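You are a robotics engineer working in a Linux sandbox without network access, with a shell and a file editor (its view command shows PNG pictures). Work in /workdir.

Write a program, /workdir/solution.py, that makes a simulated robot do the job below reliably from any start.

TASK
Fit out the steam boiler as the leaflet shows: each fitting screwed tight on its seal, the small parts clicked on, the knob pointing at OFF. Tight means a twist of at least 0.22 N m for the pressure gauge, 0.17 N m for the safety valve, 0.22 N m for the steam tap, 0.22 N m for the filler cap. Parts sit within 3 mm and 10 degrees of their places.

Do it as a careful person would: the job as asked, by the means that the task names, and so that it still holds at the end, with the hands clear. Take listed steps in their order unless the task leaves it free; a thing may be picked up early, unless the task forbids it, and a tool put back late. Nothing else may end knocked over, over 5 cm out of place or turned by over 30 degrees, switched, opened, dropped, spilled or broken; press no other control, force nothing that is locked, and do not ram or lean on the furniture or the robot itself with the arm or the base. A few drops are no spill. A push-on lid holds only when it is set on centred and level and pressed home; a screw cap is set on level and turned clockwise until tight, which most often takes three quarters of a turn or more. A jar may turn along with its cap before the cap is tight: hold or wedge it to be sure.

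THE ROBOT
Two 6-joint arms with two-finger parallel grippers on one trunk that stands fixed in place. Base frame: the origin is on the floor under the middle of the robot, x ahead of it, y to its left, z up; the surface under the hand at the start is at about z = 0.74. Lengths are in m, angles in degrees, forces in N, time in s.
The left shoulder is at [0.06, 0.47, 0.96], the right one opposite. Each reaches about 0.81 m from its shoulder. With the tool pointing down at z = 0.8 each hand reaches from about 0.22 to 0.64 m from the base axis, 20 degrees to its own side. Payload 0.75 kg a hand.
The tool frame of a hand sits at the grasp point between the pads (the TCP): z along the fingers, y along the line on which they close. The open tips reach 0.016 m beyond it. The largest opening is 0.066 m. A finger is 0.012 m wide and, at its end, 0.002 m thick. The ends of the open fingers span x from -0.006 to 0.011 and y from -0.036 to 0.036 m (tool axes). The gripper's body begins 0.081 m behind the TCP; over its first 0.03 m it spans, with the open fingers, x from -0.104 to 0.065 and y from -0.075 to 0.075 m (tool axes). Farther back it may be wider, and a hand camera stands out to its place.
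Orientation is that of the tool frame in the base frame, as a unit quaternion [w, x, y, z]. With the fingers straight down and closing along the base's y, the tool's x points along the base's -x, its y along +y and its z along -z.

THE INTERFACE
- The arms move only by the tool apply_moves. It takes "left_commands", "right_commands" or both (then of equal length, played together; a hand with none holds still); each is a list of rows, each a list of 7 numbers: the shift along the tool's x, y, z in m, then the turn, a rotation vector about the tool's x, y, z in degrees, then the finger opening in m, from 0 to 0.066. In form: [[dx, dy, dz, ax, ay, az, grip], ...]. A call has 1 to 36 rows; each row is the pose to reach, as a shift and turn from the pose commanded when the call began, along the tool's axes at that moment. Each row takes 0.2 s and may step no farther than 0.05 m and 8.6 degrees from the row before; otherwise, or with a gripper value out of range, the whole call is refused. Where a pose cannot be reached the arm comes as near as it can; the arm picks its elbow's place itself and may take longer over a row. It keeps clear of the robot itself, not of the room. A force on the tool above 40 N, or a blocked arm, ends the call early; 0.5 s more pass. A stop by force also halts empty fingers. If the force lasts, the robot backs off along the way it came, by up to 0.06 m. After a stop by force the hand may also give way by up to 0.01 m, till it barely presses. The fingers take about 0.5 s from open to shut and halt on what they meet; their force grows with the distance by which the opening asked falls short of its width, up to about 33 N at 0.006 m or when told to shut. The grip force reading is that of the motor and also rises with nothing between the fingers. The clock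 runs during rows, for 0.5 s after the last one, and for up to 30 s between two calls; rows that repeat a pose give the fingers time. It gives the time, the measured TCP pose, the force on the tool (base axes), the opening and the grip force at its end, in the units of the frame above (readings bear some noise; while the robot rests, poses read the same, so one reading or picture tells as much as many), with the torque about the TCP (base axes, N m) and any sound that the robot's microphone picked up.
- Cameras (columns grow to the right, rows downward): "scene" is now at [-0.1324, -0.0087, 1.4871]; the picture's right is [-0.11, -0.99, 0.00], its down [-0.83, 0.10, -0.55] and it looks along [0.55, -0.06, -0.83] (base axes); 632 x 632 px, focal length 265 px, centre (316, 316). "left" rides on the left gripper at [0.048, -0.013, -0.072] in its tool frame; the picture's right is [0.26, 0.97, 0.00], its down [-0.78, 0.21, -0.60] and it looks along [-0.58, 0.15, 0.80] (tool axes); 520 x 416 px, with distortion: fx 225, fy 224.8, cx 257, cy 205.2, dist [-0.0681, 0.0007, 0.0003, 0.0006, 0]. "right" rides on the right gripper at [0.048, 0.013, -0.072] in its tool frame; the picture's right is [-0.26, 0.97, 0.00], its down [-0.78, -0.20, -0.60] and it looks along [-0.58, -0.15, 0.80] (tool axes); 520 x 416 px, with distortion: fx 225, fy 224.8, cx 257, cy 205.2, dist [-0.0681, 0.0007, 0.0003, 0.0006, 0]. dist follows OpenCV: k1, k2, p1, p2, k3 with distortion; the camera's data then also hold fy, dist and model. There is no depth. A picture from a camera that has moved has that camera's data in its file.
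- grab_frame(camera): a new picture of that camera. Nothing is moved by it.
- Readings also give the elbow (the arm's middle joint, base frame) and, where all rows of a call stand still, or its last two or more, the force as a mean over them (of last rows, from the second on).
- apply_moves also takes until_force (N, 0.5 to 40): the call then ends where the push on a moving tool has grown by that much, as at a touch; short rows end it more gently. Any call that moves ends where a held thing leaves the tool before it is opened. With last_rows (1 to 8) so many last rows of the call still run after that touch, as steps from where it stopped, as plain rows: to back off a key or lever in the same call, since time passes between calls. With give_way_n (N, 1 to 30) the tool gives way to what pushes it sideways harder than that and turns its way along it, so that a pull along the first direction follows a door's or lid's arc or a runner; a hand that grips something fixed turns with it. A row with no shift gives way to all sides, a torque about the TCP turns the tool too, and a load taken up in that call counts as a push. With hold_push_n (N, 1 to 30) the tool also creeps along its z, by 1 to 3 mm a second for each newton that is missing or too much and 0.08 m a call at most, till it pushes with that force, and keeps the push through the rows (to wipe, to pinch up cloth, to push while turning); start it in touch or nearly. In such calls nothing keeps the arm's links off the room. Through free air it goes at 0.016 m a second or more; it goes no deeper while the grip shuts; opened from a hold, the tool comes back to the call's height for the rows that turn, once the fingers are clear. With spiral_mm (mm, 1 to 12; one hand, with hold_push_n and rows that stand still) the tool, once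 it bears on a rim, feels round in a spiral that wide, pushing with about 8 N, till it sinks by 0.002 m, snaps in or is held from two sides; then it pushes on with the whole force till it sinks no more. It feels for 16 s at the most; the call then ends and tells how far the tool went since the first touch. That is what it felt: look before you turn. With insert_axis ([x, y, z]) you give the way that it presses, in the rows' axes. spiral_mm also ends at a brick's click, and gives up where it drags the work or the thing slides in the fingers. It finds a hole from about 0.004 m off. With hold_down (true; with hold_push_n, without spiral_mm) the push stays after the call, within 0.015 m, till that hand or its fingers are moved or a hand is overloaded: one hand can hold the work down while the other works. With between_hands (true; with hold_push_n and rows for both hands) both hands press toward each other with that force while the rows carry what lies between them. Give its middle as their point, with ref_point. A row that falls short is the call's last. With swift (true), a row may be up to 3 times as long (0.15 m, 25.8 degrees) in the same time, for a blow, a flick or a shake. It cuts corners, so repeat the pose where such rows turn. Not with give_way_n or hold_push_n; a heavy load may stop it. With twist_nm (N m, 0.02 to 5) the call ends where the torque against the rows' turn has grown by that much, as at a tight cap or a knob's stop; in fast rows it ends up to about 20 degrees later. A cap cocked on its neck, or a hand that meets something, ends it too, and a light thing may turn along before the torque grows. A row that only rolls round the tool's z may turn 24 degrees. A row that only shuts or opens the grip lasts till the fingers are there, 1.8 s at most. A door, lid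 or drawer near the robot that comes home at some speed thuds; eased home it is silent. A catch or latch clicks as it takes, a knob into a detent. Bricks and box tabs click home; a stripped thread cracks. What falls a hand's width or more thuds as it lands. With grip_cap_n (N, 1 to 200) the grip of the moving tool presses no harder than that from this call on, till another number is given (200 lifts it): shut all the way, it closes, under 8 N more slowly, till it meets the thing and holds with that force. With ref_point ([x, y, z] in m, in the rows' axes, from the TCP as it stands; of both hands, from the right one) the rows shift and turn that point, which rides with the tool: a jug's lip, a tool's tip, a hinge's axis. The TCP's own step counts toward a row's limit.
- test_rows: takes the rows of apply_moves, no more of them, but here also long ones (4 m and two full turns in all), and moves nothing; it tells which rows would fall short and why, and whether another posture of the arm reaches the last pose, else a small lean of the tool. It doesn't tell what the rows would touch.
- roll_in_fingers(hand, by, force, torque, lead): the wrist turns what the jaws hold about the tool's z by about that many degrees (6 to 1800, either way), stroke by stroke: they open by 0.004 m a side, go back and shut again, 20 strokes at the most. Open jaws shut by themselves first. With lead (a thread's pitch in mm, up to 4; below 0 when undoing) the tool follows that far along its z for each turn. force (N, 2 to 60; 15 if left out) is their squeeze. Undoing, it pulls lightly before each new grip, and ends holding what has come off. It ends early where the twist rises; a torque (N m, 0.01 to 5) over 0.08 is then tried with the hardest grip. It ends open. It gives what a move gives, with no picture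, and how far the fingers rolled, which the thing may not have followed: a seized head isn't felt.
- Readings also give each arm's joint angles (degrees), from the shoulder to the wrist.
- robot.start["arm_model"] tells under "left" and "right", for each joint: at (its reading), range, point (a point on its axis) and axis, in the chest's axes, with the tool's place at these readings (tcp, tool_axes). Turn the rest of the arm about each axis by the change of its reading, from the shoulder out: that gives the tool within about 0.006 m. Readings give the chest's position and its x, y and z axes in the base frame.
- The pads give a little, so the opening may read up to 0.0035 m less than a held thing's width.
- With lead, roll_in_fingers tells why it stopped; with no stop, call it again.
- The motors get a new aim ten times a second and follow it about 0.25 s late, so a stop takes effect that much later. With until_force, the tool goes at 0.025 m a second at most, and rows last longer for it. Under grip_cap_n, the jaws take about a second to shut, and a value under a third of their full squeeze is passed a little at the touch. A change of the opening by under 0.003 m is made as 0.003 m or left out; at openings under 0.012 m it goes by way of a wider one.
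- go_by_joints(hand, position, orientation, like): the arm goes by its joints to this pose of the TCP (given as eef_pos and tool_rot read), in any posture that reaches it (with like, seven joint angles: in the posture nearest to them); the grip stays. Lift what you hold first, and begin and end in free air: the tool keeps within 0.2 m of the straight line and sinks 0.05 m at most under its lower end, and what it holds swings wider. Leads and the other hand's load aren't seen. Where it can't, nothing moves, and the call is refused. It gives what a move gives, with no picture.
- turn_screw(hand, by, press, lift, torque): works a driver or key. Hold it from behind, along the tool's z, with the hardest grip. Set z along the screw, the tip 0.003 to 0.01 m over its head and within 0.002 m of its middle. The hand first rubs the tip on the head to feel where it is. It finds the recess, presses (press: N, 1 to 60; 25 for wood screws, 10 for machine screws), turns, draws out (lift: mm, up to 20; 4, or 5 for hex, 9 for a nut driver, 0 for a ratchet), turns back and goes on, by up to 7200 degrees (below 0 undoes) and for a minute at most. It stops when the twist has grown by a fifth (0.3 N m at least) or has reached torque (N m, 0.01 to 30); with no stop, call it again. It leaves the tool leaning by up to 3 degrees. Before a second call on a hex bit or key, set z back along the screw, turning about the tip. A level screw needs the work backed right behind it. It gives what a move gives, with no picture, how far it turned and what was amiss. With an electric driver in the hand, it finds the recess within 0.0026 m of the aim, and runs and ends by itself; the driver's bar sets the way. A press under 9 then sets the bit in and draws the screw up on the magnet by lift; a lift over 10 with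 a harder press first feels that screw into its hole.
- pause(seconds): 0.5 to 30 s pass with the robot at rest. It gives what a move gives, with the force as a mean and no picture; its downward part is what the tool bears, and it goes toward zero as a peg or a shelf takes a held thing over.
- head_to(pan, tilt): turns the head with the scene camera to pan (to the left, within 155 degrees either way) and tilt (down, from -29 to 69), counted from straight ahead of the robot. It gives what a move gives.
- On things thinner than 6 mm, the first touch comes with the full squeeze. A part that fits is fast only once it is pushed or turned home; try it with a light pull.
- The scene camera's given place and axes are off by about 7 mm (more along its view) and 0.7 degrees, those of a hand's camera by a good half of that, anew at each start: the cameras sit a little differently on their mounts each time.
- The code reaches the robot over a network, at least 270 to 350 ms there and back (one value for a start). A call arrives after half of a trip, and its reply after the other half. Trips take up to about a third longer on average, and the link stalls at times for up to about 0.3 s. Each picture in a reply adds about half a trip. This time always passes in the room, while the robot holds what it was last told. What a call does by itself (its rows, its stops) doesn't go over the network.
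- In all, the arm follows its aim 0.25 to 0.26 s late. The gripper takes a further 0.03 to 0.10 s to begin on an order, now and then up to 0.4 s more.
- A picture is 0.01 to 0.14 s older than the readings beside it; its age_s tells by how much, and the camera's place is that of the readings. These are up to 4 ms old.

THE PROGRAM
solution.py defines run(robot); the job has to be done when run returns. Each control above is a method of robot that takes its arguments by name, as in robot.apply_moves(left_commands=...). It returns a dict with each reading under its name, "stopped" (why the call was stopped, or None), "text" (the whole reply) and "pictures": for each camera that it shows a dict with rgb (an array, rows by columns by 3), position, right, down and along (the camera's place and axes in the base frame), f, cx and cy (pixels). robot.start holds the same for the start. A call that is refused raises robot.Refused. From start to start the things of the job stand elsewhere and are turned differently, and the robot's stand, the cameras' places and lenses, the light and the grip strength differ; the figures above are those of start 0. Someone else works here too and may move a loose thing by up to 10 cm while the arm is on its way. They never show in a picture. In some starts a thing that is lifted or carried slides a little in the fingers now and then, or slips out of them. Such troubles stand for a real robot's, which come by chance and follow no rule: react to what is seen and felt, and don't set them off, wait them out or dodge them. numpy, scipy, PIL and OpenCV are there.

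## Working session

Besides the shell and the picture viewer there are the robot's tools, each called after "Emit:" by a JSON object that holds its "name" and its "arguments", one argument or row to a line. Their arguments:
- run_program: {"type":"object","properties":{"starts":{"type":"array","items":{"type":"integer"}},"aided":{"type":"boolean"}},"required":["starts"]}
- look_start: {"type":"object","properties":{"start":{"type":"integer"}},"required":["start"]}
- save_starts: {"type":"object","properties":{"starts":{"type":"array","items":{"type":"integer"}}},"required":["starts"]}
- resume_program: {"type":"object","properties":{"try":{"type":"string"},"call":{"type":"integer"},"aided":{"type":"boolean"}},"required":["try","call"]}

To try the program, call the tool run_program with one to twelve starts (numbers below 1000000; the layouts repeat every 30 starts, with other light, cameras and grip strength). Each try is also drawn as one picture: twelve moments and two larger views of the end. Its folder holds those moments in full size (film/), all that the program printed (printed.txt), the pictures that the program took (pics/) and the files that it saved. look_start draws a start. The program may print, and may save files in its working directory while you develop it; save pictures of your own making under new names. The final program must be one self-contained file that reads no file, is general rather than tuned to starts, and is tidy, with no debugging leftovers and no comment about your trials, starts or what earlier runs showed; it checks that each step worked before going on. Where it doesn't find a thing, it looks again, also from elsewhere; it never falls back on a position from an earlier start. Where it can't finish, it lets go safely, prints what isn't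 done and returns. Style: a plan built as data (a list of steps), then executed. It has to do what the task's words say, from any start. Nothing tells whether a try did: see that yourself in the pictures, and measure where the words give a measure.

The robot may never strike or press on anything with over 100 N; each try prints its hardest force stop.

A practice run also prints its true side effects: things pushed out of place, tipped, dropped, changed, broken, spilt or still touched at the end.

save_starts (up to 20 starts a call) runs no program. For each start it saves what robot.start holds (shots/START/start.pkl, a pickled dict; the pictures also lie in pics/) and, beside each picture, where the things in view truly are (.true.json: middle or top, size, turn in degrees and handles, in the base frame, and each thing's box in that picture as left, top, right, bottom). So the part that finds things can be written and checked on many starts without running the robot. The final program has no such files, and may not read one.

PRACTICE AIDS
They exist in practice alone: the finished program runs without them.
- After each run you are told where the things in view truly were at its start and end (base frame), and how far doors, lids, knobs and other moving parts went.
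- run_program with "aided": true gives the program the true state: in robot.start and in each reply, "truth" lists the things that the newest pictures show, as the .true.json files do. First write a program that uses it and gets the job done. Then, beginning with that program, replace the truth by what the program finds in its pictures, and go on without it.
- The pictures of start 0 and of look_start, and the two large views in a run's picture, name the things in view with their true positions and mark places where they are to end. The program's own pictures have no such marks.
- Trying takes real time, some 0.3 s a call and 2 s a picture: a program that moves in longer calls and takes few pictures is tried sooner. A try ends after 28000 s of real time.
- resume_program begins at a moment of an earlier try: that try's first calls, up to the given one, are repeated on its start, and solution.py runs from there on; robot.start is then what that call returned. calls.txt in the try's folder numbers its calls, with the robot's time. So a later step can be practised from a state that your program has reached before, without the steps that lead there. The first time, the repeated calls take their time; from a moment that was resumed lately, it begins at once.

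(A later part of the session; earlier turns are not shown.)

```bash
cd /workdir && cat src/j_hands.py src/l_plan.py
```

```text
# ---------------------------------------------------------------------------- taking and setting down


def unspun(T, like):
    """T turned about its own axis to be as near as it can to another pose."""
    return T @ rot('z', heading(T[:3, :3].T @ like[:3, 0]))


def on_boiler(site, height):
    """The pose, in the boiler's frame, of an upright thing on a site with its lower end that high (mm)."""
    return shift(*np.array([*SITES[site], height]) * MM)


class Handler(Planner):
    """Takes things, carries them and sets them down, looking before and after."""

    def set_grip(self, arm, width, force=200):
        arm.grip = width
        arm.command([arm.aim], wait=1, grip_cap_n=force)

    def slide(self, arm, T, pace=0.3):
        arm.insist(arm.slide(T, pace=pace))

    def rise(self, arm, height=HOVER, pace=0.3):
        self.slide(arm, arm.tool_at(lifted(arm, arm.q, height)), pace)

    def hover(self, arm, T, opening):
        """Brings an empty hand to just above a tool pose."""
        arm.grip = opening
        self.go(arm, arm.joints_for(above(T, HOVER)))

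    def merit(self, thing, T, view, outlines):
        """How well a fit is borne out by edges and colours."""
        backdrop = Backdrop(view, self.bodies(view, [thing]))
        return agreement(outlines) + 0.3 * backdrop.overlap(thing.shape, (inverse(self.camera(view)) @ T)[None])[0]

    def confirm(self, thing, views):
        """Refits a resting thing to close views of it."""
        doubt = self.rest_doubt(thing, thing.T, 0.003, 4) * [1, 1, 1, 1.5, 1.5, 1, 1]
        T, outlines = self.refine(thing, thing.T, views, doubt, reaches=(9, 7, 5, 3, 2, 2))
        merit = self.merit(thing, T, views[-1], outlines)
        self.report('confirm', thing, T, views, outlines, merit)
        if merit < LIKELY:
            raise Trouble(f'the {thing.name} is not where it was')
        thing.T = T

    def take(self, thing, grasp):
        arm, hold, planned, views = grasp.arm, grasp.hold, thing.T, []
        self.hover(arm, planned @ grasp.tool, hold.opening(0.007))
        for height in (0.016, 0.008):
            views.append(self.look(arm))
            self.confirm(thing, views)
            target = (unspun(thing.T, planned) if hold.any_spin else thing.T) @ grasp.tool
            self.slide(arm, above(target, height), 0.1)
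        arm.home_in(target, grasp.point, 0.8 * MM)
        if hold.loose:
            self.set_grip(arm, hold.width + 0.004)
            self.set_grip(arm, hold.width - 0.6 * MM * (thing.misses % 4))
        else:
            self.set_grip(arm, 0, thing.squeeze)
            if abs(arm.width + 0.001 - hold.width) > 0.004:
                raise Trouble(f'the fingers missed the {thing.name}')
        in_hand = inverse(arm.tool) @ thing.T
        off_centre = (apply(in_hand, hold.middle) - apply(inverse(grasp.tool), hold.middle))[1]
        arm.held, arm.grasp, arm.in_hand = thing, grasp, shift(y=-off_centre) @ in_hand
        self.rise(arm, pace=0.08 if hold.loose else 0.12)
        self.check_hand(arm, self.look(arm))

    def check_hand(self, arm, view):
        """Measures how the held thing sits between the fingers."""
        thing, back, guess, pivot = arm.held, inverse(arm.mount), arm.in_hand, arm.grasp.hold.middle
        doubt = np.array([2 * MM, 0.5 * MM, 2 * MM, 1.5, 5, 1.5, 4])
        target = (view, thing.shape, lambda x: back @ vary(guess, pivot, x), self.bodies(view, [thing]))
        x, _, outlines = fit([target], np.diag(doubt) ** 2, reaches=(9, 7, 5, 3, 2, 2))
        T = arm.tool @ vary(guess, pivot, x)
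        merit = self.merit(thing, T, view, outlines)
        self.report('hand', thing, T, [view], outlines, merit)
        if merit < (0.5 if arm.cradling else 0.15):
            raise Trouble(f'the {thing.name} is not seen in the hand')
        arm.in_hand = view.in_hand = vary(guess, pivot, x)

    def let_go(self, arm):
        thing = arm.held
        thing.T, arm.held = arm.tool @ arm.in_hand, None
        self.set_grip(arm, arm.grasp.hold.opening(0.004), thing.squeeze)
        self.rise(arm)

    def set_down(self, arm, place, looking=True):
        """Sets the held thing on the table."""
        thing, drop = arm.held, max(-0.5 * MM, MM - arm.grasp.hold.low)
        self.go(arm, arm.joints_for(above(place @ inverse(arm.in_hand), HOVER)))
        if looking:
            self.check_hand(arm, self.look(arm))
        target = above(place @ inverse(arm.in_hand), drop)
        self.slide(arm, above(target, 0.01), 0.15)
        arm.sink(target, apply(arm.in_hand, thing.middle))
        self.let_go(arm)
        thing.T = place
        if looking:
            self.confirm(thing, [self.look(arm)])

    def bring(self, thing, goal, spins):
        """Gets a thing into a hand that can set it at a goal, given in the boiler's frame; returns that arm and
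        the goal at the spin that suits it."""
        for _ in range(5):
            bulks = self.bulks([thing])
            cost, grasp, place, final = self.plan_transfer(thing, self.by_spin(thing, self.boiler @ goal, spins, bulks), bulks)
            self.report_plan(thing, cost, grasp, place, final)
            if np.isinf(cost):
                raise Trouble(f'no hand can bring the {thing.name} to its place')
            self.take(thing, grasp)
            if final:
                return grasp.arm, inverse(self.boiler) @ place
            self.set_down(grasp.arm, place)
        raise Trouble(f'the {thing.name} does not come to lie well')

    def recover(self, thing):
        """Gets the hands empty and clear after a trouble; returns the places where the thing may be."""
        places = [self.boiler[:3, 3] if thing.T is None else thing.centre]
        for arm in self.arms.values():
            if arm.held is not None:
                places.append(apply(arm.tool @ arm.in_hand, thing.middle))
                arm.command([arm.aim], wait=3)
                if arm.width < 0.002:
                    arm.held = None
            if arm.held is None and arm.grip < arm.width + 0.002:
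                self.set_grip(arm, min(WIDE, arm.width + 0.008))
            if arm.tool[2, 3] < 0.96:
                self.rise(arm, pace=0.12)
            if arm.held is not None:
                cost, place = min(((costs[arm.grasp.index], T) for T, costs in self.stops(thing, self.bulks(), True)),
                                  key=lambda stop: stop[0])
                self.set_down(arm, place if np.isfinite(cost) else thing.T, looking=False)
                places.append(thing.centre)
            if arm.tool[2, 3] < 0.96:
                self.travel(arm, lifted(arm, arm.q, 0.08), None)
        return places

    def boiler_seen(self, view, site):
        """The boiler's pose as this one view shows it, which holds for small moves of that arm."""
        guess, back, centre = self.boiler, inverse(self.camera(view)), np.r_[SITES[site], 0] * MM
        doubt, others = np.diag([1.5 * MM] * 3 + [0.5] * 3 + [0.01]) ** 2, self.boiler_target(view)[3]

        def place(x):
            return back @ vary(guess, centre, x)

        x = fit([(view, BOILER_MARKS, place, others + [(BOILER_CASE, back @ guess)])], doubt, reaches=(7, 5, 3, 2))[0]
        x, _, outlines = fit([(view, BOILER, place, others)], doubt, x, (2, 2))
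        self.report('boiler', None, x, [view], outlines, 0)
        return vary(guess, centre, x)

    def line_up(self, arm, site, seat, entry):
        """Brings the held thing upright over a site, its lower end just above the entry; returns the tool pose
        at which it would sit on its seat, given in the boiler's frame."""
        clear = entry - seat[2, 3]
        self.go(arm, arm.joints_for(above(self.boiler @ seat @ inverse(arm.in_hand), clear + 0.03)))
        for _ in range(4):
            for height, across in ((0.012, 3 * MM), (0.002, 0.6 * MM)):
                view = self.look(arm)
                self.check_hand(arm, view)
                seated = self.boiler_seen(view, site) @ seat @ inverse(arm.in_hand)
                if clearance(seated, hand_balls(arm.width), self.bulks())[0] < -2 * MM or slack(arm.joints_for(seated)) < -6:
                    raise Trouble(f'the {arm.held.name} sits badly in the hand')
                there = arm.home_in(above(seated, clear + height), arm.in_hand[:3, 3], across)
            if there:
                return seated
            self.rise(arm, 0.022)
        raise Trouble(f'the {arm.held.name} does not come into line')

    def inspect(self, arm, thing, site):
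        """Looks for a thing at each height at which it may be on its site; returns its pose from that site."""
        view = self.look(arm)
        seen = self.boiler_seen(view, site) @ inverse(self.boiler)
        doubt, best = np.array([0.8 * MM, 0.8 * MM, 2.5 * MM, 4, 4, 0.1, 8]), (0.0, None, None)
        for start in sorted(thing.haunts, key=lambda T: abs(T[2, 3] - thing.T[2, 3])):
            if best[0] < SURE:
                T, outlines = self.refine(thing, seen @ unspun(start, thing.T), [view], doubt, reaches=(7, 5, 3, 2, 2))
                best = max(best, (self.merit(thing, T, view, outlines), T, outlines), key=lambda found: found[0])
        merit, T, outlines = best
        self.report('inspect', thing, T, [view], outlines, merit)
        if merit < 0.25:
            raise Trouble(f'the {thing.name} is not seen on its site')
        thing.T = inverse(seen) @ T
        return inverse(self.boiler @ on_boiler(site, 0)) @ thing.T


# ---------------------------------------------------------------------------- the job

# Heights are in mm over the boiler's top, for a part's lower end: where it enters its site, where it comes to
# rest by its own weight, and where it sits when it is home. Spins are the steps of AZIMUTHS that it may have.
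Step = namedtuple('Step', 'action part site entry rest seat spins', defaults=[range(len(AZIMUTHS))])
PLAN = [
    Step(Fitter.lay_seal, 'black seal', 'WATER', 30.8, 30.0, 4.6),
    Step(Fitter.lay_seal, 'green seal', 'STEAM', 22.8, 22.0, 4.6),
    Step(Fitter.push_seal, 'red seal', 'SAFETY', 22.8, 21.5, 4.6),
    Step(Fitter.push_seal, 'blue seal', 'GAUGE', 22.8, 21.5, 4.6),
    Step(Fitter.drop_in, 'strainer', 'WATER', 30.8, 8.8, 8.8),
    Step(Fitter.screw_on, 'filler cap', 'WATER', 30.8, 14.6, 8.6),
    Step(Fitter.screw_on, 'safety valve', 'SAFETY', 22.8, 14.6, 8.6),
    Step(Fitter.screw_on, 'steam tap', 'STEAM', 22.8, 14.6, 8.6),
    Step(Fitter.screw_on, 'pressure gauge', 'GAUGE', 22.8, 14.6, 8.6),
    Step(Fitter.click_on, 'red handwheel', 'STEAM', 66.1, 57.0, 55.0),
    Step(Fitter.click_on, 'green lens', 'green post', 8.6, 2.5, 0.5),
    Step(Fitter.click_on, 'red lens', 'red post', 8.6, 2.5, 0.5),
    Step(Fitter.click_on, 'blue stopper', 'OUTLET', 20.0, 6.0, 4.0),
    Step(Fitter.click_on, 'heat knob', 'knob pin', 11.8, 2.5, 0.5, [0]),
]
```

```bash
cd /workdir && cat src/k_mates.py dev/rec.py dev/hlp.py dev/e25.py
```

```text
# ---------------------------------------------------------------------------- fitting things on the boiler

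PITCH = 2 * MM
TWIST = 0.3
TRIES = 7
PECKS = [(0, 0)] + [r * MM * rot('z', a)[:2, 0] for r in (0.9, 1.7) for a in (0, 120, 240, 60, 180, 300)]


class Fitter(Handler):
    """The ways in which a part goes on: each takes up the work wherever it stands."""

    def is_on(self, thing, step):
        T = inverse(self.boiler @ on_boiler(step.site, 0)) @ thing.T
        highest = max((step.entry + step.rest) / 2, step.rest + 4) * MM
        return norm(T[:2, 3]) < 4 * MM and angle_between(T[:3, 2], UP) < 25 and T[2, 3] < highest

    def check_seated(self, thing, step, T, within):
        self.report_seat(thing, step, T)
        if abs(T[2, 3] - step.seat * MM) > within or not self.is_on(thing, step):
            raise Trouble(f'the {thing.name} is not down on its seat')

    def insert(self, thing, step, depth):
        """Brings a thing and slides it on till it rests, trying round about where it does not go on at once;
        returns the arm and the tool pose at which the thing would be at that depth."""
        arm, goal = self.bring(thing, on_boiler(step.site, depth), step.spins)
        for off in PECKS:
            target = self.line_up(arm, step.site, shift(*off) @ goal, step.entry * MM)
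            height = step.rest + arm.sink(above(target, (step.rest - depth) * MM), arm.in_hand[:3, 3]) / MM
            self.report_peck(arm, step, off, target)
            if height < max(step.entry - 3, step.rest + 2.5):
                return arm, target
            self.rise(arm, 0.022)
        raise Trouble(f'the {thing.name} does not go on')

    def press(self, thing, step, width):
        """Presses a thing home with the fingertips that far apart (mm); returns the arm and the height left."""
        hold, seat = Hold(thing.height / MM, width, 0, most_lean=60), self.boiler @ on_boiler(step.site, step.seat)
        bulks = [bulk for bulk in self.bulks([thing]) if norm(bulk.T[:2, 3] - seat[:2, 3]) > 0.002]
        grasp = self.best_grasp(hold, seat, bulks, 0)
        arm, clear = grasp.arm, (step.rest - step.seat + 3) * MM
        self.hover(arm, above(seat @ grasp.tool, clear - 0.015), hold.width)
        for height, across in ((0.01, 3 * MM), (0, 0.8 * MM)):
            target = self.boiler_seen(self.look(arm), step.site) @ inverse(self.boiler) @ seat @ grasp.tool
            arm.home_in(above(target, clear + height), grasp.point, across)
        arm.sink(target, grasp.point)
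        left = arm.push(target, grasp.point)
        self.rise(arm)
        self.set_grip(arm, WIDE)
        thing.T = unspun(above(seat, max(left, 0)), thing.T)
        return arm, left

    def press_seal(self, thing, step):
        arm, left = self.press(thing, step, 2 * thing.shape.corners[:, 0].max() / MM - 8.2)
        self.check_seated(thing, step, self.inspect(arm, thing, step.site), 3.5 * MM)
        if left > 2 * MM:
            raise Trouble(f'the {thing.name} does not go down')

    def lay_seal(self, thing, step):
        """Lays a soft seal over the tip of its stud and presses it down."""
        if not self.is_on(thing, step):
            arm, rest = self.bring(thing, on_boiler(step.site, step.rest), step.spins)
            target = self.line_up(arm, step.site, rest, step.entry * MM)
            arm.sink(above(target, -0.004 * arm.cradling), arm.in_hand[:3, 3], patience=2)
            self.report_peck(arm, step, (0, 0), target)
            self.let_go(arm)
            self.report_seat(thing, step, self.inspect(arm, thing, step.site))
        self.press_seal(thing, step)

    def push_seal(self, thing, step):
        """Pushes a firm seal down its stud."""
        if not self.is_on(thing, step):
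            arm, target = self.insert(thing, step, step.seat)
            left = arm.push(target, arm.in_hand[:3, 3])
            self.let_go(arm)
            T = self.inspect(arm, thing, step.site)
            self.report_seat(thing, step, T)
            if max(left, abs(T[2, 3] - step.seat * MM)) < 1.5 * MM:
                return
        self.press_seal(thing, step)

    def drop_in(self, thing, step):
        arm, _ = self.insert(thing, step, step.seat)
        self.let_go(arm)
        self.check_seated(thing, step, self.inspect(arm, thing, step.site), 3 * MM)

    def click_on(self, thing, step):
        def clicks():
            return sum(arm.clicks for arm in self.arms.values())

        before = clicks()
        if not self.is_on(thing, step):
            arm, target = self.insert(thing, step, step.seat)
            if clicks() == before:
                arm.push(target, arm.in_hand[:3, 3])
            self.let_go(arm)
            T = self.inspect(arm, thing, step.site)
            self.report_seat(thing, step, T)
        if clicks() == before:
            arm, left = self.press(thing, step, 0)
            T = self.inspect(arm, thing, step.site)
            if clicks() == before and left > MM:
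                raise Trouble(f'the {thing.name} does not click')
        self.check_seated(thing, step, T, 3.5 * MM)

    def best_stroke(self, thing):
        """The grasp from which the longest easy turn can be made, and that turn."""
        costs = self.taking_costs(thing, self.bulks([thing]))
        costs[:, 1:] = np.inf
        worst, options = costs, []
        for steps in range(1, 21):
            worst = np.maximum(worst, np.roll(costs, steps, -1))
            options.append((worst.min() + 8 / steps, steps, worst.argmin()))
        cost, steps, index = min(options)
        if np.isinf(cost):
            raise Trouble(f'there is no room to turn the {thing.name}')
        return self.grasp_at(thing.holds, np.unravel_index(index, costs.shape)), 15 * steps

    def swing(self, arm, grasp, T, start, end, lead=0.0, **options):
        """Turns the hand clockwise round the axis of pose T; returns the angle that it got to."""
        angles = np.linspace(start, end, int(abs(end - start) / 2) + 2)
        drops = lead * (angles - start) / 360
        path = arm.joints_for(T @ shift(z=-drops) @ rot('z', -angles) @ grasp.tool)
        went = arm.follow(path[1:], **options)
        return went, angles[np.abs(path - arm.q).sum(1).argmin()]

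    def tighten(self, thing, step):
        """Turns a thing stroke by stroke, till a fresh grip meets the full twist at once."""
        T = thing.T = unspun(self.boiler @ on_boiler(step.site, (thing.T[2, 3] - self.boiler[2, 3]) / MM), thing.T)
        grasp, stroke = self.best_stroke(thing)
        arm = grasp.arm
        self.report_stroke(grasp, stroke)
        self.hover(arm, T @ grasp.tool, grasp.hold.opening(0.005))
        for height in (0.012, 0):
            seen = self.boiler_seen(self.look(arm), step.site) @ inverse(self.boiler)
            arm.home_in(above(seen @ T @ grasp.tool, height), grasp.point, 1.5 * MM)
        turned, stops = 0, 0
        while turned < 5 * 360 and stops < 6:
            self.set_grip(arm, 0)
            went, angle = self.swing(arm, grasp, seen @ T, 0, stroke, PITCH, pace=0.6, twist_nm=TWIST)
            twisted = 'torque' in arm.stop
            self.report_turn(arm, thing, angle, went)
            if not went:
                arm.relax()
            self.set_grip(arm, grasp.hold.opening(0.004))
            turned, stops = turned + angle, stops + (not went)
            T = above(T, -min(PITCH * angle / 360, T[2, 3] - self.boiler[2, 3] - step.seat * MM))
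            if twisted and angle < 12 and stops > 1:
                break
            self.swing(arm, grasp, seen @ T, angle, 0, pace=0.9)
        thing.T = T @ rot('z', -turned)
        self.rise(arm)
        self.set_grip(arm, WIDE)
        return twisted and angle < 12, self.inspect(arm, thing, step.site)

    def screw_on(self, thing, step):
        if not self.is_on(thing, step):
            arm, _ = self.insert(thing, step, step.rest)
            self.let_go(arm)
            self.report_seat(thing, step, self.inspect(arm, thing, step.site))
        tight, T = self.tighten(thing, step)
        if not tight:
            raise Trouble(f'the {thing.name} does not come tight')
        self.check_seated(thing, step, T, 3 * MM)

    def carry_out(self, step):
        """Does a step; after a trouble it clears the hands, finds the part again and goes on from there."""
        thing = self.things[step.part]
        heights = np.linspace(step.seat, step.entry, int((step.entry - step.seat) / 5) + 2)
        thing.haunts = [self.boiler @ on_boiler(step.site, height) for height in heights]
        for thing.misses in range(TRIES):
            try:
                if (thing.misses or thing.T is None) and not self.find(thing, self.recover(thing)):
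                    print(f'The {thing.name} is nowhere to be seen.')
                    break
                step.action(self, thing, step)
                thing.fitted = True
                break
            except Trouble as trouble:
                print(f'{step.part}, try {thing.misses + 1}: {trouble}')
        return thing.fitted

    def withdraw(self):
        """Sets down what is held and takes both hands clear."""
        for arm in self.arms.values():
            if arm.held is not None or arm.grip < WIDE:
                self.recover(arm.held or self.things['seal board'])
        for side, arm in self.arms.items():
            self.travel(arm, self.rest_posture(side), None)


import pickle, time, traceback
np.set_printoptions(precision=2, suppress=True, linewidth=200)
LOG=[]
class Rec:
    def __init__(s,r): s._r=r;s.start=r.start;s.Refused=r.Refused;s.last=r.start;s.truth={};LOG.append(('start',{},s._strip(r.start)))
    def _strip(s,o):
        d={k:v for k,v in o.items() if k!='pictures'}
        t=o.get('truth') or []
        if isinstance(t,dict): t=t.get('things',[])
        for a in t: s.truth[a['name']]=a
        if 'time' in o: s.time=o['time']
        d['pictures']={c:{k:v for k,v in p.items() if k!='rgb'} for c,p in o.get('pictures',{}).items()};return d
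    def __getattr__(s,n):
        def f(**k):
            o=getattr(s._r,n)(**k);LOG.append((n,k,s._strip(o)));s.last=o
            if o.get('stopped') and 'left the tool' not in o['stopped'] or 'out of reach' in o['text']: print('!!',ncalls(),(o.get('stopped') or str(extra(o)))[:90])
            return o
        return f
def extra(o): return [l for l in o['text'].split('\n') if not l.startswith(('left_','right_','chest','head pan','time','left joints allow','right joints allow'))]
def note(tag,**k): LOG.append(('note:'+tag,k,{}))
_command=Arm.command
def command(s,aims,*a,**k):
    b=(s.aim.copy(),s.read.copy());r=_command(s,aims,*a,**k);note('servo',h=s.side,aim0=b[0],read0=b[1],aims=np.array(aims),aim=s.aim.copy(),read=s.read.copy(),ok=r,held=s.held is not None,free=getattr(s,'free',True));return r
Arm.command=command
def run(robot):
    try: main(Rec(robot))
    except Exception: print(traceback.format_exc()[-1500:])
    finally: pickle.dump(LOG,open('log.pkl','wb'))
TN=lambda n:n.replace('blue stopper','blue outlet stopper').replace(' lens',' lamp lens')
def ncalls(): return sum(1 for n,_,_ in LOG if not n.startswith('note') and n!='start')+Rec.base
Rec.base=0
def save(W,tag):
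    d=dict(errors=W.errors,doubt=W.doubt,boiler_guess=W.boiler_guess,leaflet=W.leaflet,call=ncalls(),truth=W.robot.truth,
        things={n:(t.T,t.fitted) for n,t in W.things.items()},arms={s:(a.aim,a.in_step,a.lean,a.grip,a.held and (a.held.name,a.grasp.index),a.in_hand) for s,a in W.arms.items()},
        first={s:(dict(rgb=v.rgb,f=v.focal[0],fy=v.focal[1],cx=v.middle[0],cy=v.middle[1],dist=v.distortion),v.past_fingers) for s,v in W.first_views.items()})
    pickle.dump(d,open('ck_%s.pkl'%tag,'wb'));print('ck',tag,d['call'])
def load(W,path):
    d=pickle.load(open('/workdir/runs/%s/ck_%s.pkl'%tuple(path.split(':')),'rb'));W.adopt(d['errors'],d['doubt']);W.boiler_guess,W.leaflet=d['boiler_guess'],d['leaflet'];Rec.base=d['call']
    if hasattr(W.robot,'truth'): W.robot.truth={**d['truth'],**W.robot.truth}
    for n,(T,f) in d['things'].items(): W.things[n].T,W.things[n].fitted=T,f
    for s,a in W.arms.items(): a.aim,a.in_step,a.lean,a.grip,h,a.in_hand=d['arms'][s];a.held=h and W.things[h[0]];a.grasp=h and W.grasp_at(a.held.holds,h[1])
    for s,(p,m) in d['first'].items(): W.first_views[s]=View(p);W.first_views[s].past_fingers=m
NREP=[0]
def _report(W,kind,th,T,views,outs,merit=0):
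    if outs is None: return
    v=views[-1];o=outs[-1];NREP[0]+=1
    note('fit',kind=kind,name=th and th.name,T=T,agree=agreement(outs),merit=merit,k=NREP[0],errors=W.errors,boiler=W.boiler,q=W.arms[v.side].q,side=v.side,in_hand=W.arms[v.side].in_hand)
    if th is None: s='%s'%(T[:6]*[1e3,1e3,1e3,1,1,1]).round(1)
    else:
        old=th.T if kind!='hand' else W.arms[v.side].tool@W.arms[v.side].in_hand
        g=gap(T@pose(th.middle),old@pose(th.middle));t=W.robot.truth.get(TN(th.name),{})
        s='%s d=%s tilt %.1f (%s)'%(th.name,(g*[1e3,1e3,1e3,1,1,1]).round(1),angle_between(T[:3,2],UP),t.get('tilt'))
    if VERBOSE: print(' #%d %s %.2f/%.2f %s'%(NREP[0],kind,agreement(outs),merit,s))
    if th is not None and o.count and VERBOSE:
        uv=v.project(o.points);a,b=uv.min(0),uv.max(0);m=(a+b)/2;k=150/(max((b-a).max(),30)*.8)
        im=cv2.warpAffine(v.rgb[:,:,::-1].copy(),np.array([[k,0,150-k*m[0]],[0,k,150-k*m[1]]]),(300,300),flags=cv2.INTER_CUBIC)
        for p,g in zip(uv,o.weight*(np.abs(o.offset)<.8)): cv2.circle(im,tuple(((p-m)*k+150).round().astype(int)),1,(255,255,0) if g>.25 else (255,0,255),-1)
        im=np.ascontiguousarray(im[::-1,::-1]);cv2.putText(im,'%d %s %.2f'%(NREP[0],kind,agreement(outs)),(3,14),0,.5,(255,255,255),1);cv2.imwrite('fit%03d.jpg'%NREP[0],im)
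VERBOSE=True
World.report=_report

def tr(W,n): t=W.robot.truth.get(TN(n),{});return '%s y%s t%s'%(t.get('centre'),t.get('yaw'),t.get('tilt'))
def sounds(arm): return [l[:50] for l in extra(arm.reply) if l.strip() and 'stops so far' not in l][:2] or ''
def _plan(W,th,cost,g,place,final): print(' plan %s c%d cost %.1f %s hold %d final %s tilts %.0f %.0f'%(th.name,ncalls(),cost,g.arm.side,th.holds.index(g.hold),final,angle_between((th.T@g.tool)[:3,2],-UP),angle_between((place@g.tool)[:3,2],-UP)))
def _peck(W,arm,step,off,target): print('  peck c%d'%ncalls(),(np.array(off)*1e3).round(1),'err',(-arm.error(target,arm.in_hand[:3,3])*[1e3,1e3,1e3,1,1,1]).round(1),'w %.1f'%(arm.width*1e3),tr(W,step.part),sounds(arm))
CUR=['']
def _press(arm,f,target,p): print('   press',f,(-arm.error(target,p)[:3]*1e3).round(1),'%.0f'%norm(arm.force),arm.robot.truth.get(TN(CUR[0]),{}).get('centre',[0,0,''])[2],sounds(arm))
Arm.report_press=_press
def _stroke(W,g,stroke): print('  strokes c%d'%ncalls(),g.arm.side,stroke,'lean %.0f'%angle_between(g.tool[:3,2],-UP))
def _turn(W,arm,th,a,went): print('  turn %.0f'%a,'w %.1f z %.1f Tt %.2f'%(arm.width*1e3,arm.tool[2,3]*1e3,np.array(arm.reply[arm.side+'_ft_torque'])@arm.tool[:3,2]),arm.force.round(0),tr(W,th.name),sounds(arm))
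def _seat(W,th,step,T): print('  seat c%d'%ncalls(),(T[:3,3]*1e3).round(1),'tilt %.1f head %.0f'%(angle_between(T[:3,2],UP),heading(T[:3,0])),tr(W,th.name))
World.report_plan,World.report_peck,World.report_stroke,World.report_turn,World.report_seat=_plan,_peck,_stroke,_turn,_seat
def fresh(robot,ck=None):
    W=Fitter(robot)
    if ck: load(W,ck)
    else: W.survey();save(W,'survey');print('missing',[n for n,t in W.things.items() if t.T is None])
    return W
def held(W): return W.arms['left' if W.arms['left'].held else 'right']
def simple(W,names=None,stop=False):
    for step in PLAN:
        if (names is None or step.part in names) and not W.things[step.part].fitted:
            print('==',step.part,'t%.0f c%d'%(W.robot.time,ncalls()));CUR[0]=step.part
            if W.carry_out(step): save(W,step.part.replace(' ','_'))
            else:
                print('FAILED',step.part);W.withdraw()
                if stop: break
    W.withdraw();print('END t%.0f cpu %.0f'%(W.robot.time,time.process_time()),'undone',[s.part for s in PLAN if not W.things[s.part].fitted and (names is None or s.part in names)])
def which(robot):
    import json
    d=json.load(open('/workdir/dev/which.json'));return int(min(d,key=lambda s:norm(np.array(d[s])-robot.start['left_eef_pos'])))
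NAMES=[s.part for s in PLAN]
def main(robot):
    global VERBOSE,TRIES;VERBOSE=False;TRIES=3
    s=which(robot);W=fresh(robot)
    simple(W,{0:NAMES[:5],8:NAMES[:5],3:NAMES[4:7],5:NAMES[10:],6:['steam tap','pressure gauge','red handwheel']}[s])
```

```bash
cd /workdir && cat dev/lib.py dev/sub.py | head -60; cat dev/t52.py; ls runs | tail -8; sed -n 1,60p dev/fits.py; cat dev/zs.py
```

```text
import os;os.environ['OMP_NUM_THREADS']=os.environ['OPENBLAS_NUM_THREADS']='1'
import sys,glob,pickle,json,time
exec(''.join(open(f).read() for f in sorted(glob.glob('/workdir/src/[a-y]_*.py'))))
np.set_printoptions(precision=2,suppress=True,linewidth=200)
def getlog(run): return pickle.load(open(f'/workdir/runs/{run}/log.pkl','rb'))
def things_of(t): return {a['name']:a for a in (t.get('things',[]) if isinstance(t,dict) else t or [])}
def pics(run):
    """(index in log, camera, picture dict, last reading, truth)"""
    LOG=getlog(run);files={c:sorted(glob.glob(f'/workdir/runs/{run}/pics/*_{c}.png')) for c in('left','right','scene')};cnt={c:0 for c in files};out=[];last=None
    for i,(n,a,o) in enumerate(LOG):
        if 'left_eef_pos' in o: last=o
        for c,p in o.get('pictures',{}).items():
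            f=files[c][cnt[c]];cnt[c]+=1;p=dict(p);p['rgb']=cv2.imread(f)[:,:,::-1].copy();p['file']=f;out.append((i,c,p,last,things_of(o.get('truth'))))
    return LOG,out
def overlay(v,outs,scale=3,crop=True,size=256,flip=True):
    im=cv2.resize(v.rgb[:,:,::-1].copy(),None,fx=scale,fy=scale,interpolation=cv2.INTER_CUBIC);U=[]
    for o in outs:
        if not o.count: continue
        uv=v.project(o.points);U.append(uv)
        for p,g in zip(uv,o.weight*(np.abs(o.offset)<0.8)): cv2.circle(im,tuple(np.round(((p+0.5)*scale-0.5)*8).astype(int)),7,(255,255,0) if g>0.25 else (255,0,255),-1,cv2.LINE_AA,3)
    if crop and U:
        U=np.vstack(U);a,b=U.min(0),U.max(0);m=((a+b)/2*scale).astype(int)+900;r=min(int(max((b-a).max(),20)*scale*.62),890);im=cv2.copyMakeBorder(im,900,900,900,900,0)[m[1]-r:m[1]+r,m[0]-r:m[0]+r]
    if crop: im=cv2.resize(im,(size,size),interpolation=cv2.INTER_AREA)
    return np.ascontiguousarray(im[::-1,::-1] if flip else im)
def sheet(ims,cols,out='/workdir/dev/m.png'):
    ims=list(ims)
    while len(ims)%cols: ims.append(ims[0]*0)
    cv2.imwrite(out,np.vstack([np.hstack(ims[i:i+cols]) for i in range(0,len(ims),cols)]))
def scatter(panels,cols=3,size=(380,260),out='/tmp/m.png'):
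    ims=[]
    for title,x,y in panels:
        im=np.full((size[1],size[0],3),255,np.uint8);x,y=np.asarray(x,float),np.asarray(y,float);lo=np.array([x.min(),y.min()]);hi=np.array([x.max(),y.max()])+1e-9
        f=lambda a,b:(int(10+(a-lo[0])/(hi[0]-lo[0])*(size[0]-20)),int(size[1]-10-(b-lo[1])/(hi[1]-lo[1])*(size[1]-35)))
        cv2.line(im,f(lo[0],0),f(hi[0],0),(200,200,200));cv2.line(im,f(0,lo[1]),f(0,hi[1]),(200,200,200))
        for a,b in zip(x,y): cv2.circle(im,f(a,b),2,(160,0,0),-1)
        cv2.putText(im,'%s x[%.2f %.2f] y[%.2f %.2f]'%(title,lo[0],hi[0],lo[1],hi[1]),(3,14),0,.42,(0,0,0),1);cv2.rectangle(im,(0,0),(size[0]-1,size[1]-1),(0,0,0));ims.append(im)
    sheet(ims,cols,out)
def sub(f,a,b,n=1):
    f='/workdir/src/'+[x for x in __import__('os').listdir('/workdir/src') if x.startswith(f+'_')][0] if len(f)==1 else f
    s=open(f).read();assert a in s,(f,a);assert n==0 or s.count(a)==n,(f,a,s.count(a));open(f,'w').write(s.replace(a,b))
exec(open('/workdir/dev/lib.py').read())
rows=[]
for r in ('067_start0','067_start8','067_start3','067_start5','067_start6'):
    L=getlog(r);ok={'left':False,'right':False}
    for i,(n,k,o) in enumerate(L):
        if n=='go_by_joints': ok[k['hand']]=True
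        if n=='note:servo' and L[i-1][0]=='apply_moves':
            h=k['h'];o=L[i-1][2]
            if not k['ok']: ok[h]=False
            if not ok[h] or o[h+'_contact_force'][2]>9: continue
            J=np.degrees(jacobian(h,k['read'],(0,0,0)));J[3:]=np.radians(J[3:]);Jw=np.degrees(jacobian(h,k['read'],(0,0,-.2)))
            F,M=np.array(o[h+'_contact_force']),np.array(o[h+'_ft_torque'])
            sag,fr=servo_model(k['read'])
            rows.append(np.array([k['aim']-k['read']+sag,-J[:3].T@F,-J[3:].T@M,-Jw[:3].T@F,fr,k['read']-k['read0'],k['read']]))
R=np.array(rows);P=[]
for j in range(6):
    A=np.c_[R[:,1:4,j],np.ones(len(R))];x=np.linalg.lstsq(A,R[:,0,j],rcond=1e-6)[0];res=R[:,0,j]-A@x
    print(j,x,'sd %.2f -> %.2f'%(R[:,0,j].std(),res.std()))
    P.append(('j%d tau/dq'%j,np.clip(R[:,5,j],-2,2),R[:,1,j]+R[:,2,j] if j<3 else R[:,2,j]))
for j in range(6): P.append(('j%d lead/dq'%j,np.clip(R[:,5,j],-2,2),R[:,0,j]))
scatter(P)
P=[('j%d tau/dq'%j,np.clip(R[:,5,j],-1,1),R[:,3,j]) for j in range(3)]+[('j%d lead/tau'%j,R[:,3,j],R[:,0,j]) for j in range(3)]
m=R[:,5,1]>.3;P.append(('sh fr model/tau',R[m,4,1],R[m,3,1]))
m=np.abs(R[:,5,2])>.3;P.append(('el fr model/tau',R[m,4,2],np.abs(R[m,3,2])))
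# consecutive differences while stuck
D=np.diff(R,axis=0);m=(np.abs(R[1:,5]).max(1)<1.5)&(np.abs(D[:,6]).max(1)<1.5)
P+=[('j%d dlead/dtau'%j,D[m,3 if j<3 else 2,j],D[m,0,j]) for j in (0,1,2,4)]
for j in range(6):
    x,y=D[m,3 if j<3 else 2,j],D[m,0,j];a=x@y/(x@x);print(j,'K %.0f res %.2f'%(57.3/a,(y-a*x).std()))
scatter(P)
064_start0
065_start0
066_start0
067_start0
067_start3
067_start5
067_start6
067_start8
"""fits.py RUN FROM TO [k...]: list fits between calls; with ks (or 'all'), draw them."""
exec(open('/workdir/dev/lib.py').read())
TN=lambda n:n.replace('blue stopper','blue outlet stopper').replace(' lens',' lamp lens')
def load_run(run,ck='survey'):
    L,P=pics(run);d=pickle.load(open('/workdir/runs/%s/ck_%s.pkl'%((run,ck) if ':' not in ck else tuple(ck.split(':'))),'rb'))
    class R: start=L[0][2]
    W=Fitter(R());W.adopt(d['errors'],d['doubt']);W.boiler_guess,W.leaflet=d['boiler_guess'],d['leaflet']
    for n,(T,f) in d['things'].items(): W.things[n].T=T
    for s,(p,m) in d['first'].items(): W.first_views[s]=View(p);W.first_views[s].past_fingers=m
    W.report=lambda *a:None
    c=0;calls=[]
    for n,k,o in L:
        c+=not n.startswith('note') and n!='start';calls.append(c)
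    return W,L,P,calls
def view_at(W,p):
    arm=W.arms[p[1]];arm.take_reading(p[3]);return W.view_of(arm,p[2])
if __name__=='__main__':
    run=sys.argv[1];W,L,P,calls=load_run(run,os.environ.get('CK','survey'));a,b=int(sys.argv[2]),int(sys.argv[3]);ks=sys.argv[4:];ims=[];base=int(os.environ.get('BASE',0))
    for i,(n,f,o) in enumerate(L):
        if n=='note:fit' and a<=calls[i]+base<=b and f['name']:
            p=[p for p in P if p[0]<i][-1];th=W.things[f['name']];t=p[4].get(TN(f['name']),{})
            c=apply(f['T'],th.shape.centre)
            print('#%d c%d %s %s %.2f/%.2f'%(f['k'],calls[i]+base,f['kind'],f['name'],f['agree'],f['merit']),'est',(c*1e3).round(1),'tilt %.0f'%angle_between(f['T'][:3,2],UP),'| true',t.get('centre'),t.get('tilt'),t.get('yaw'),os.path.basename(p[2]['file']))
            if ks==['all'] or str(f['k']) in ks:
                W.adopt(f['errors'],W.doubt);v=view_at(W,p);o=Outline(v,th.shape,inverse(W.camera(v))@f['T'],W.hand_bodies(v),2)
                uv=v.project(apply(inverse(W.camera(v))@f['T'],th.shape.corners));lo,hi=uv.min(0),uv.max(0);m=(lo+hi)/2;k=150/(max((hi-lo).max(),30)*.85)
                im=cv2.warpAffine(v.rgb[:,:,::-1].copy(),np.array([[k,0,150-k*m[0]],[0,k,150-k*m[1]]]),(300,300),flags=cv2.INTER_CUBIC)
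                if o.count:
                    for q,g in zip(v.project(o.points),o.weight*(np.abs(o.offset)<.8)): cv2.circle(im,tuple(((q-m)*k+150).round().astype(int)),1,(255,255,0) if g>.25 else (255,0,255),-1)
                im=np.ascontiguousarray(im[::-1,::-1]);cv2.putText(im,'%d %s %.2f'%(f['k'],f['kind'],f['merit']),(3,14),0,.5,(255,255,255),1);ims.append(im)
    if ims: sheet(ims,min(4,len(ims)),'/tmp/m.png')
"""zs.py RUN FROM TO: tool position, leads per call"""
exec(open('/workdir/dev/lib.py').read())
L=getlog(sys.argv[1]);c=int(os.environ.get('BASE',0));a,b=map(int,sys.argv[2:4])
for i,(n,k,o) in enumerate(L):
    c+=not n.startswith('note') and n!='start'
    if n=='note:servo' and a<=c<=b and L[i-1][0]=='apply_moves':
        sag,fr=servo_model(k['read']);h=k['h'];r=L[i-1][2]
        print(c,h[0],len(L[i-1][1][h+'_commands']),(forward(h,k['read'])[:3,3]*1e3).round(1),'lead/fr',((k['aim']-k['read']+sag)/fr).round(1) if k['ok'] else 'STOP','dq',(k['read']-k['read0']).round(1),np.array(r[h+'_contact_force']).round(0),'w%.1f'%(r[h+'_gripper_width']*1e3))
```

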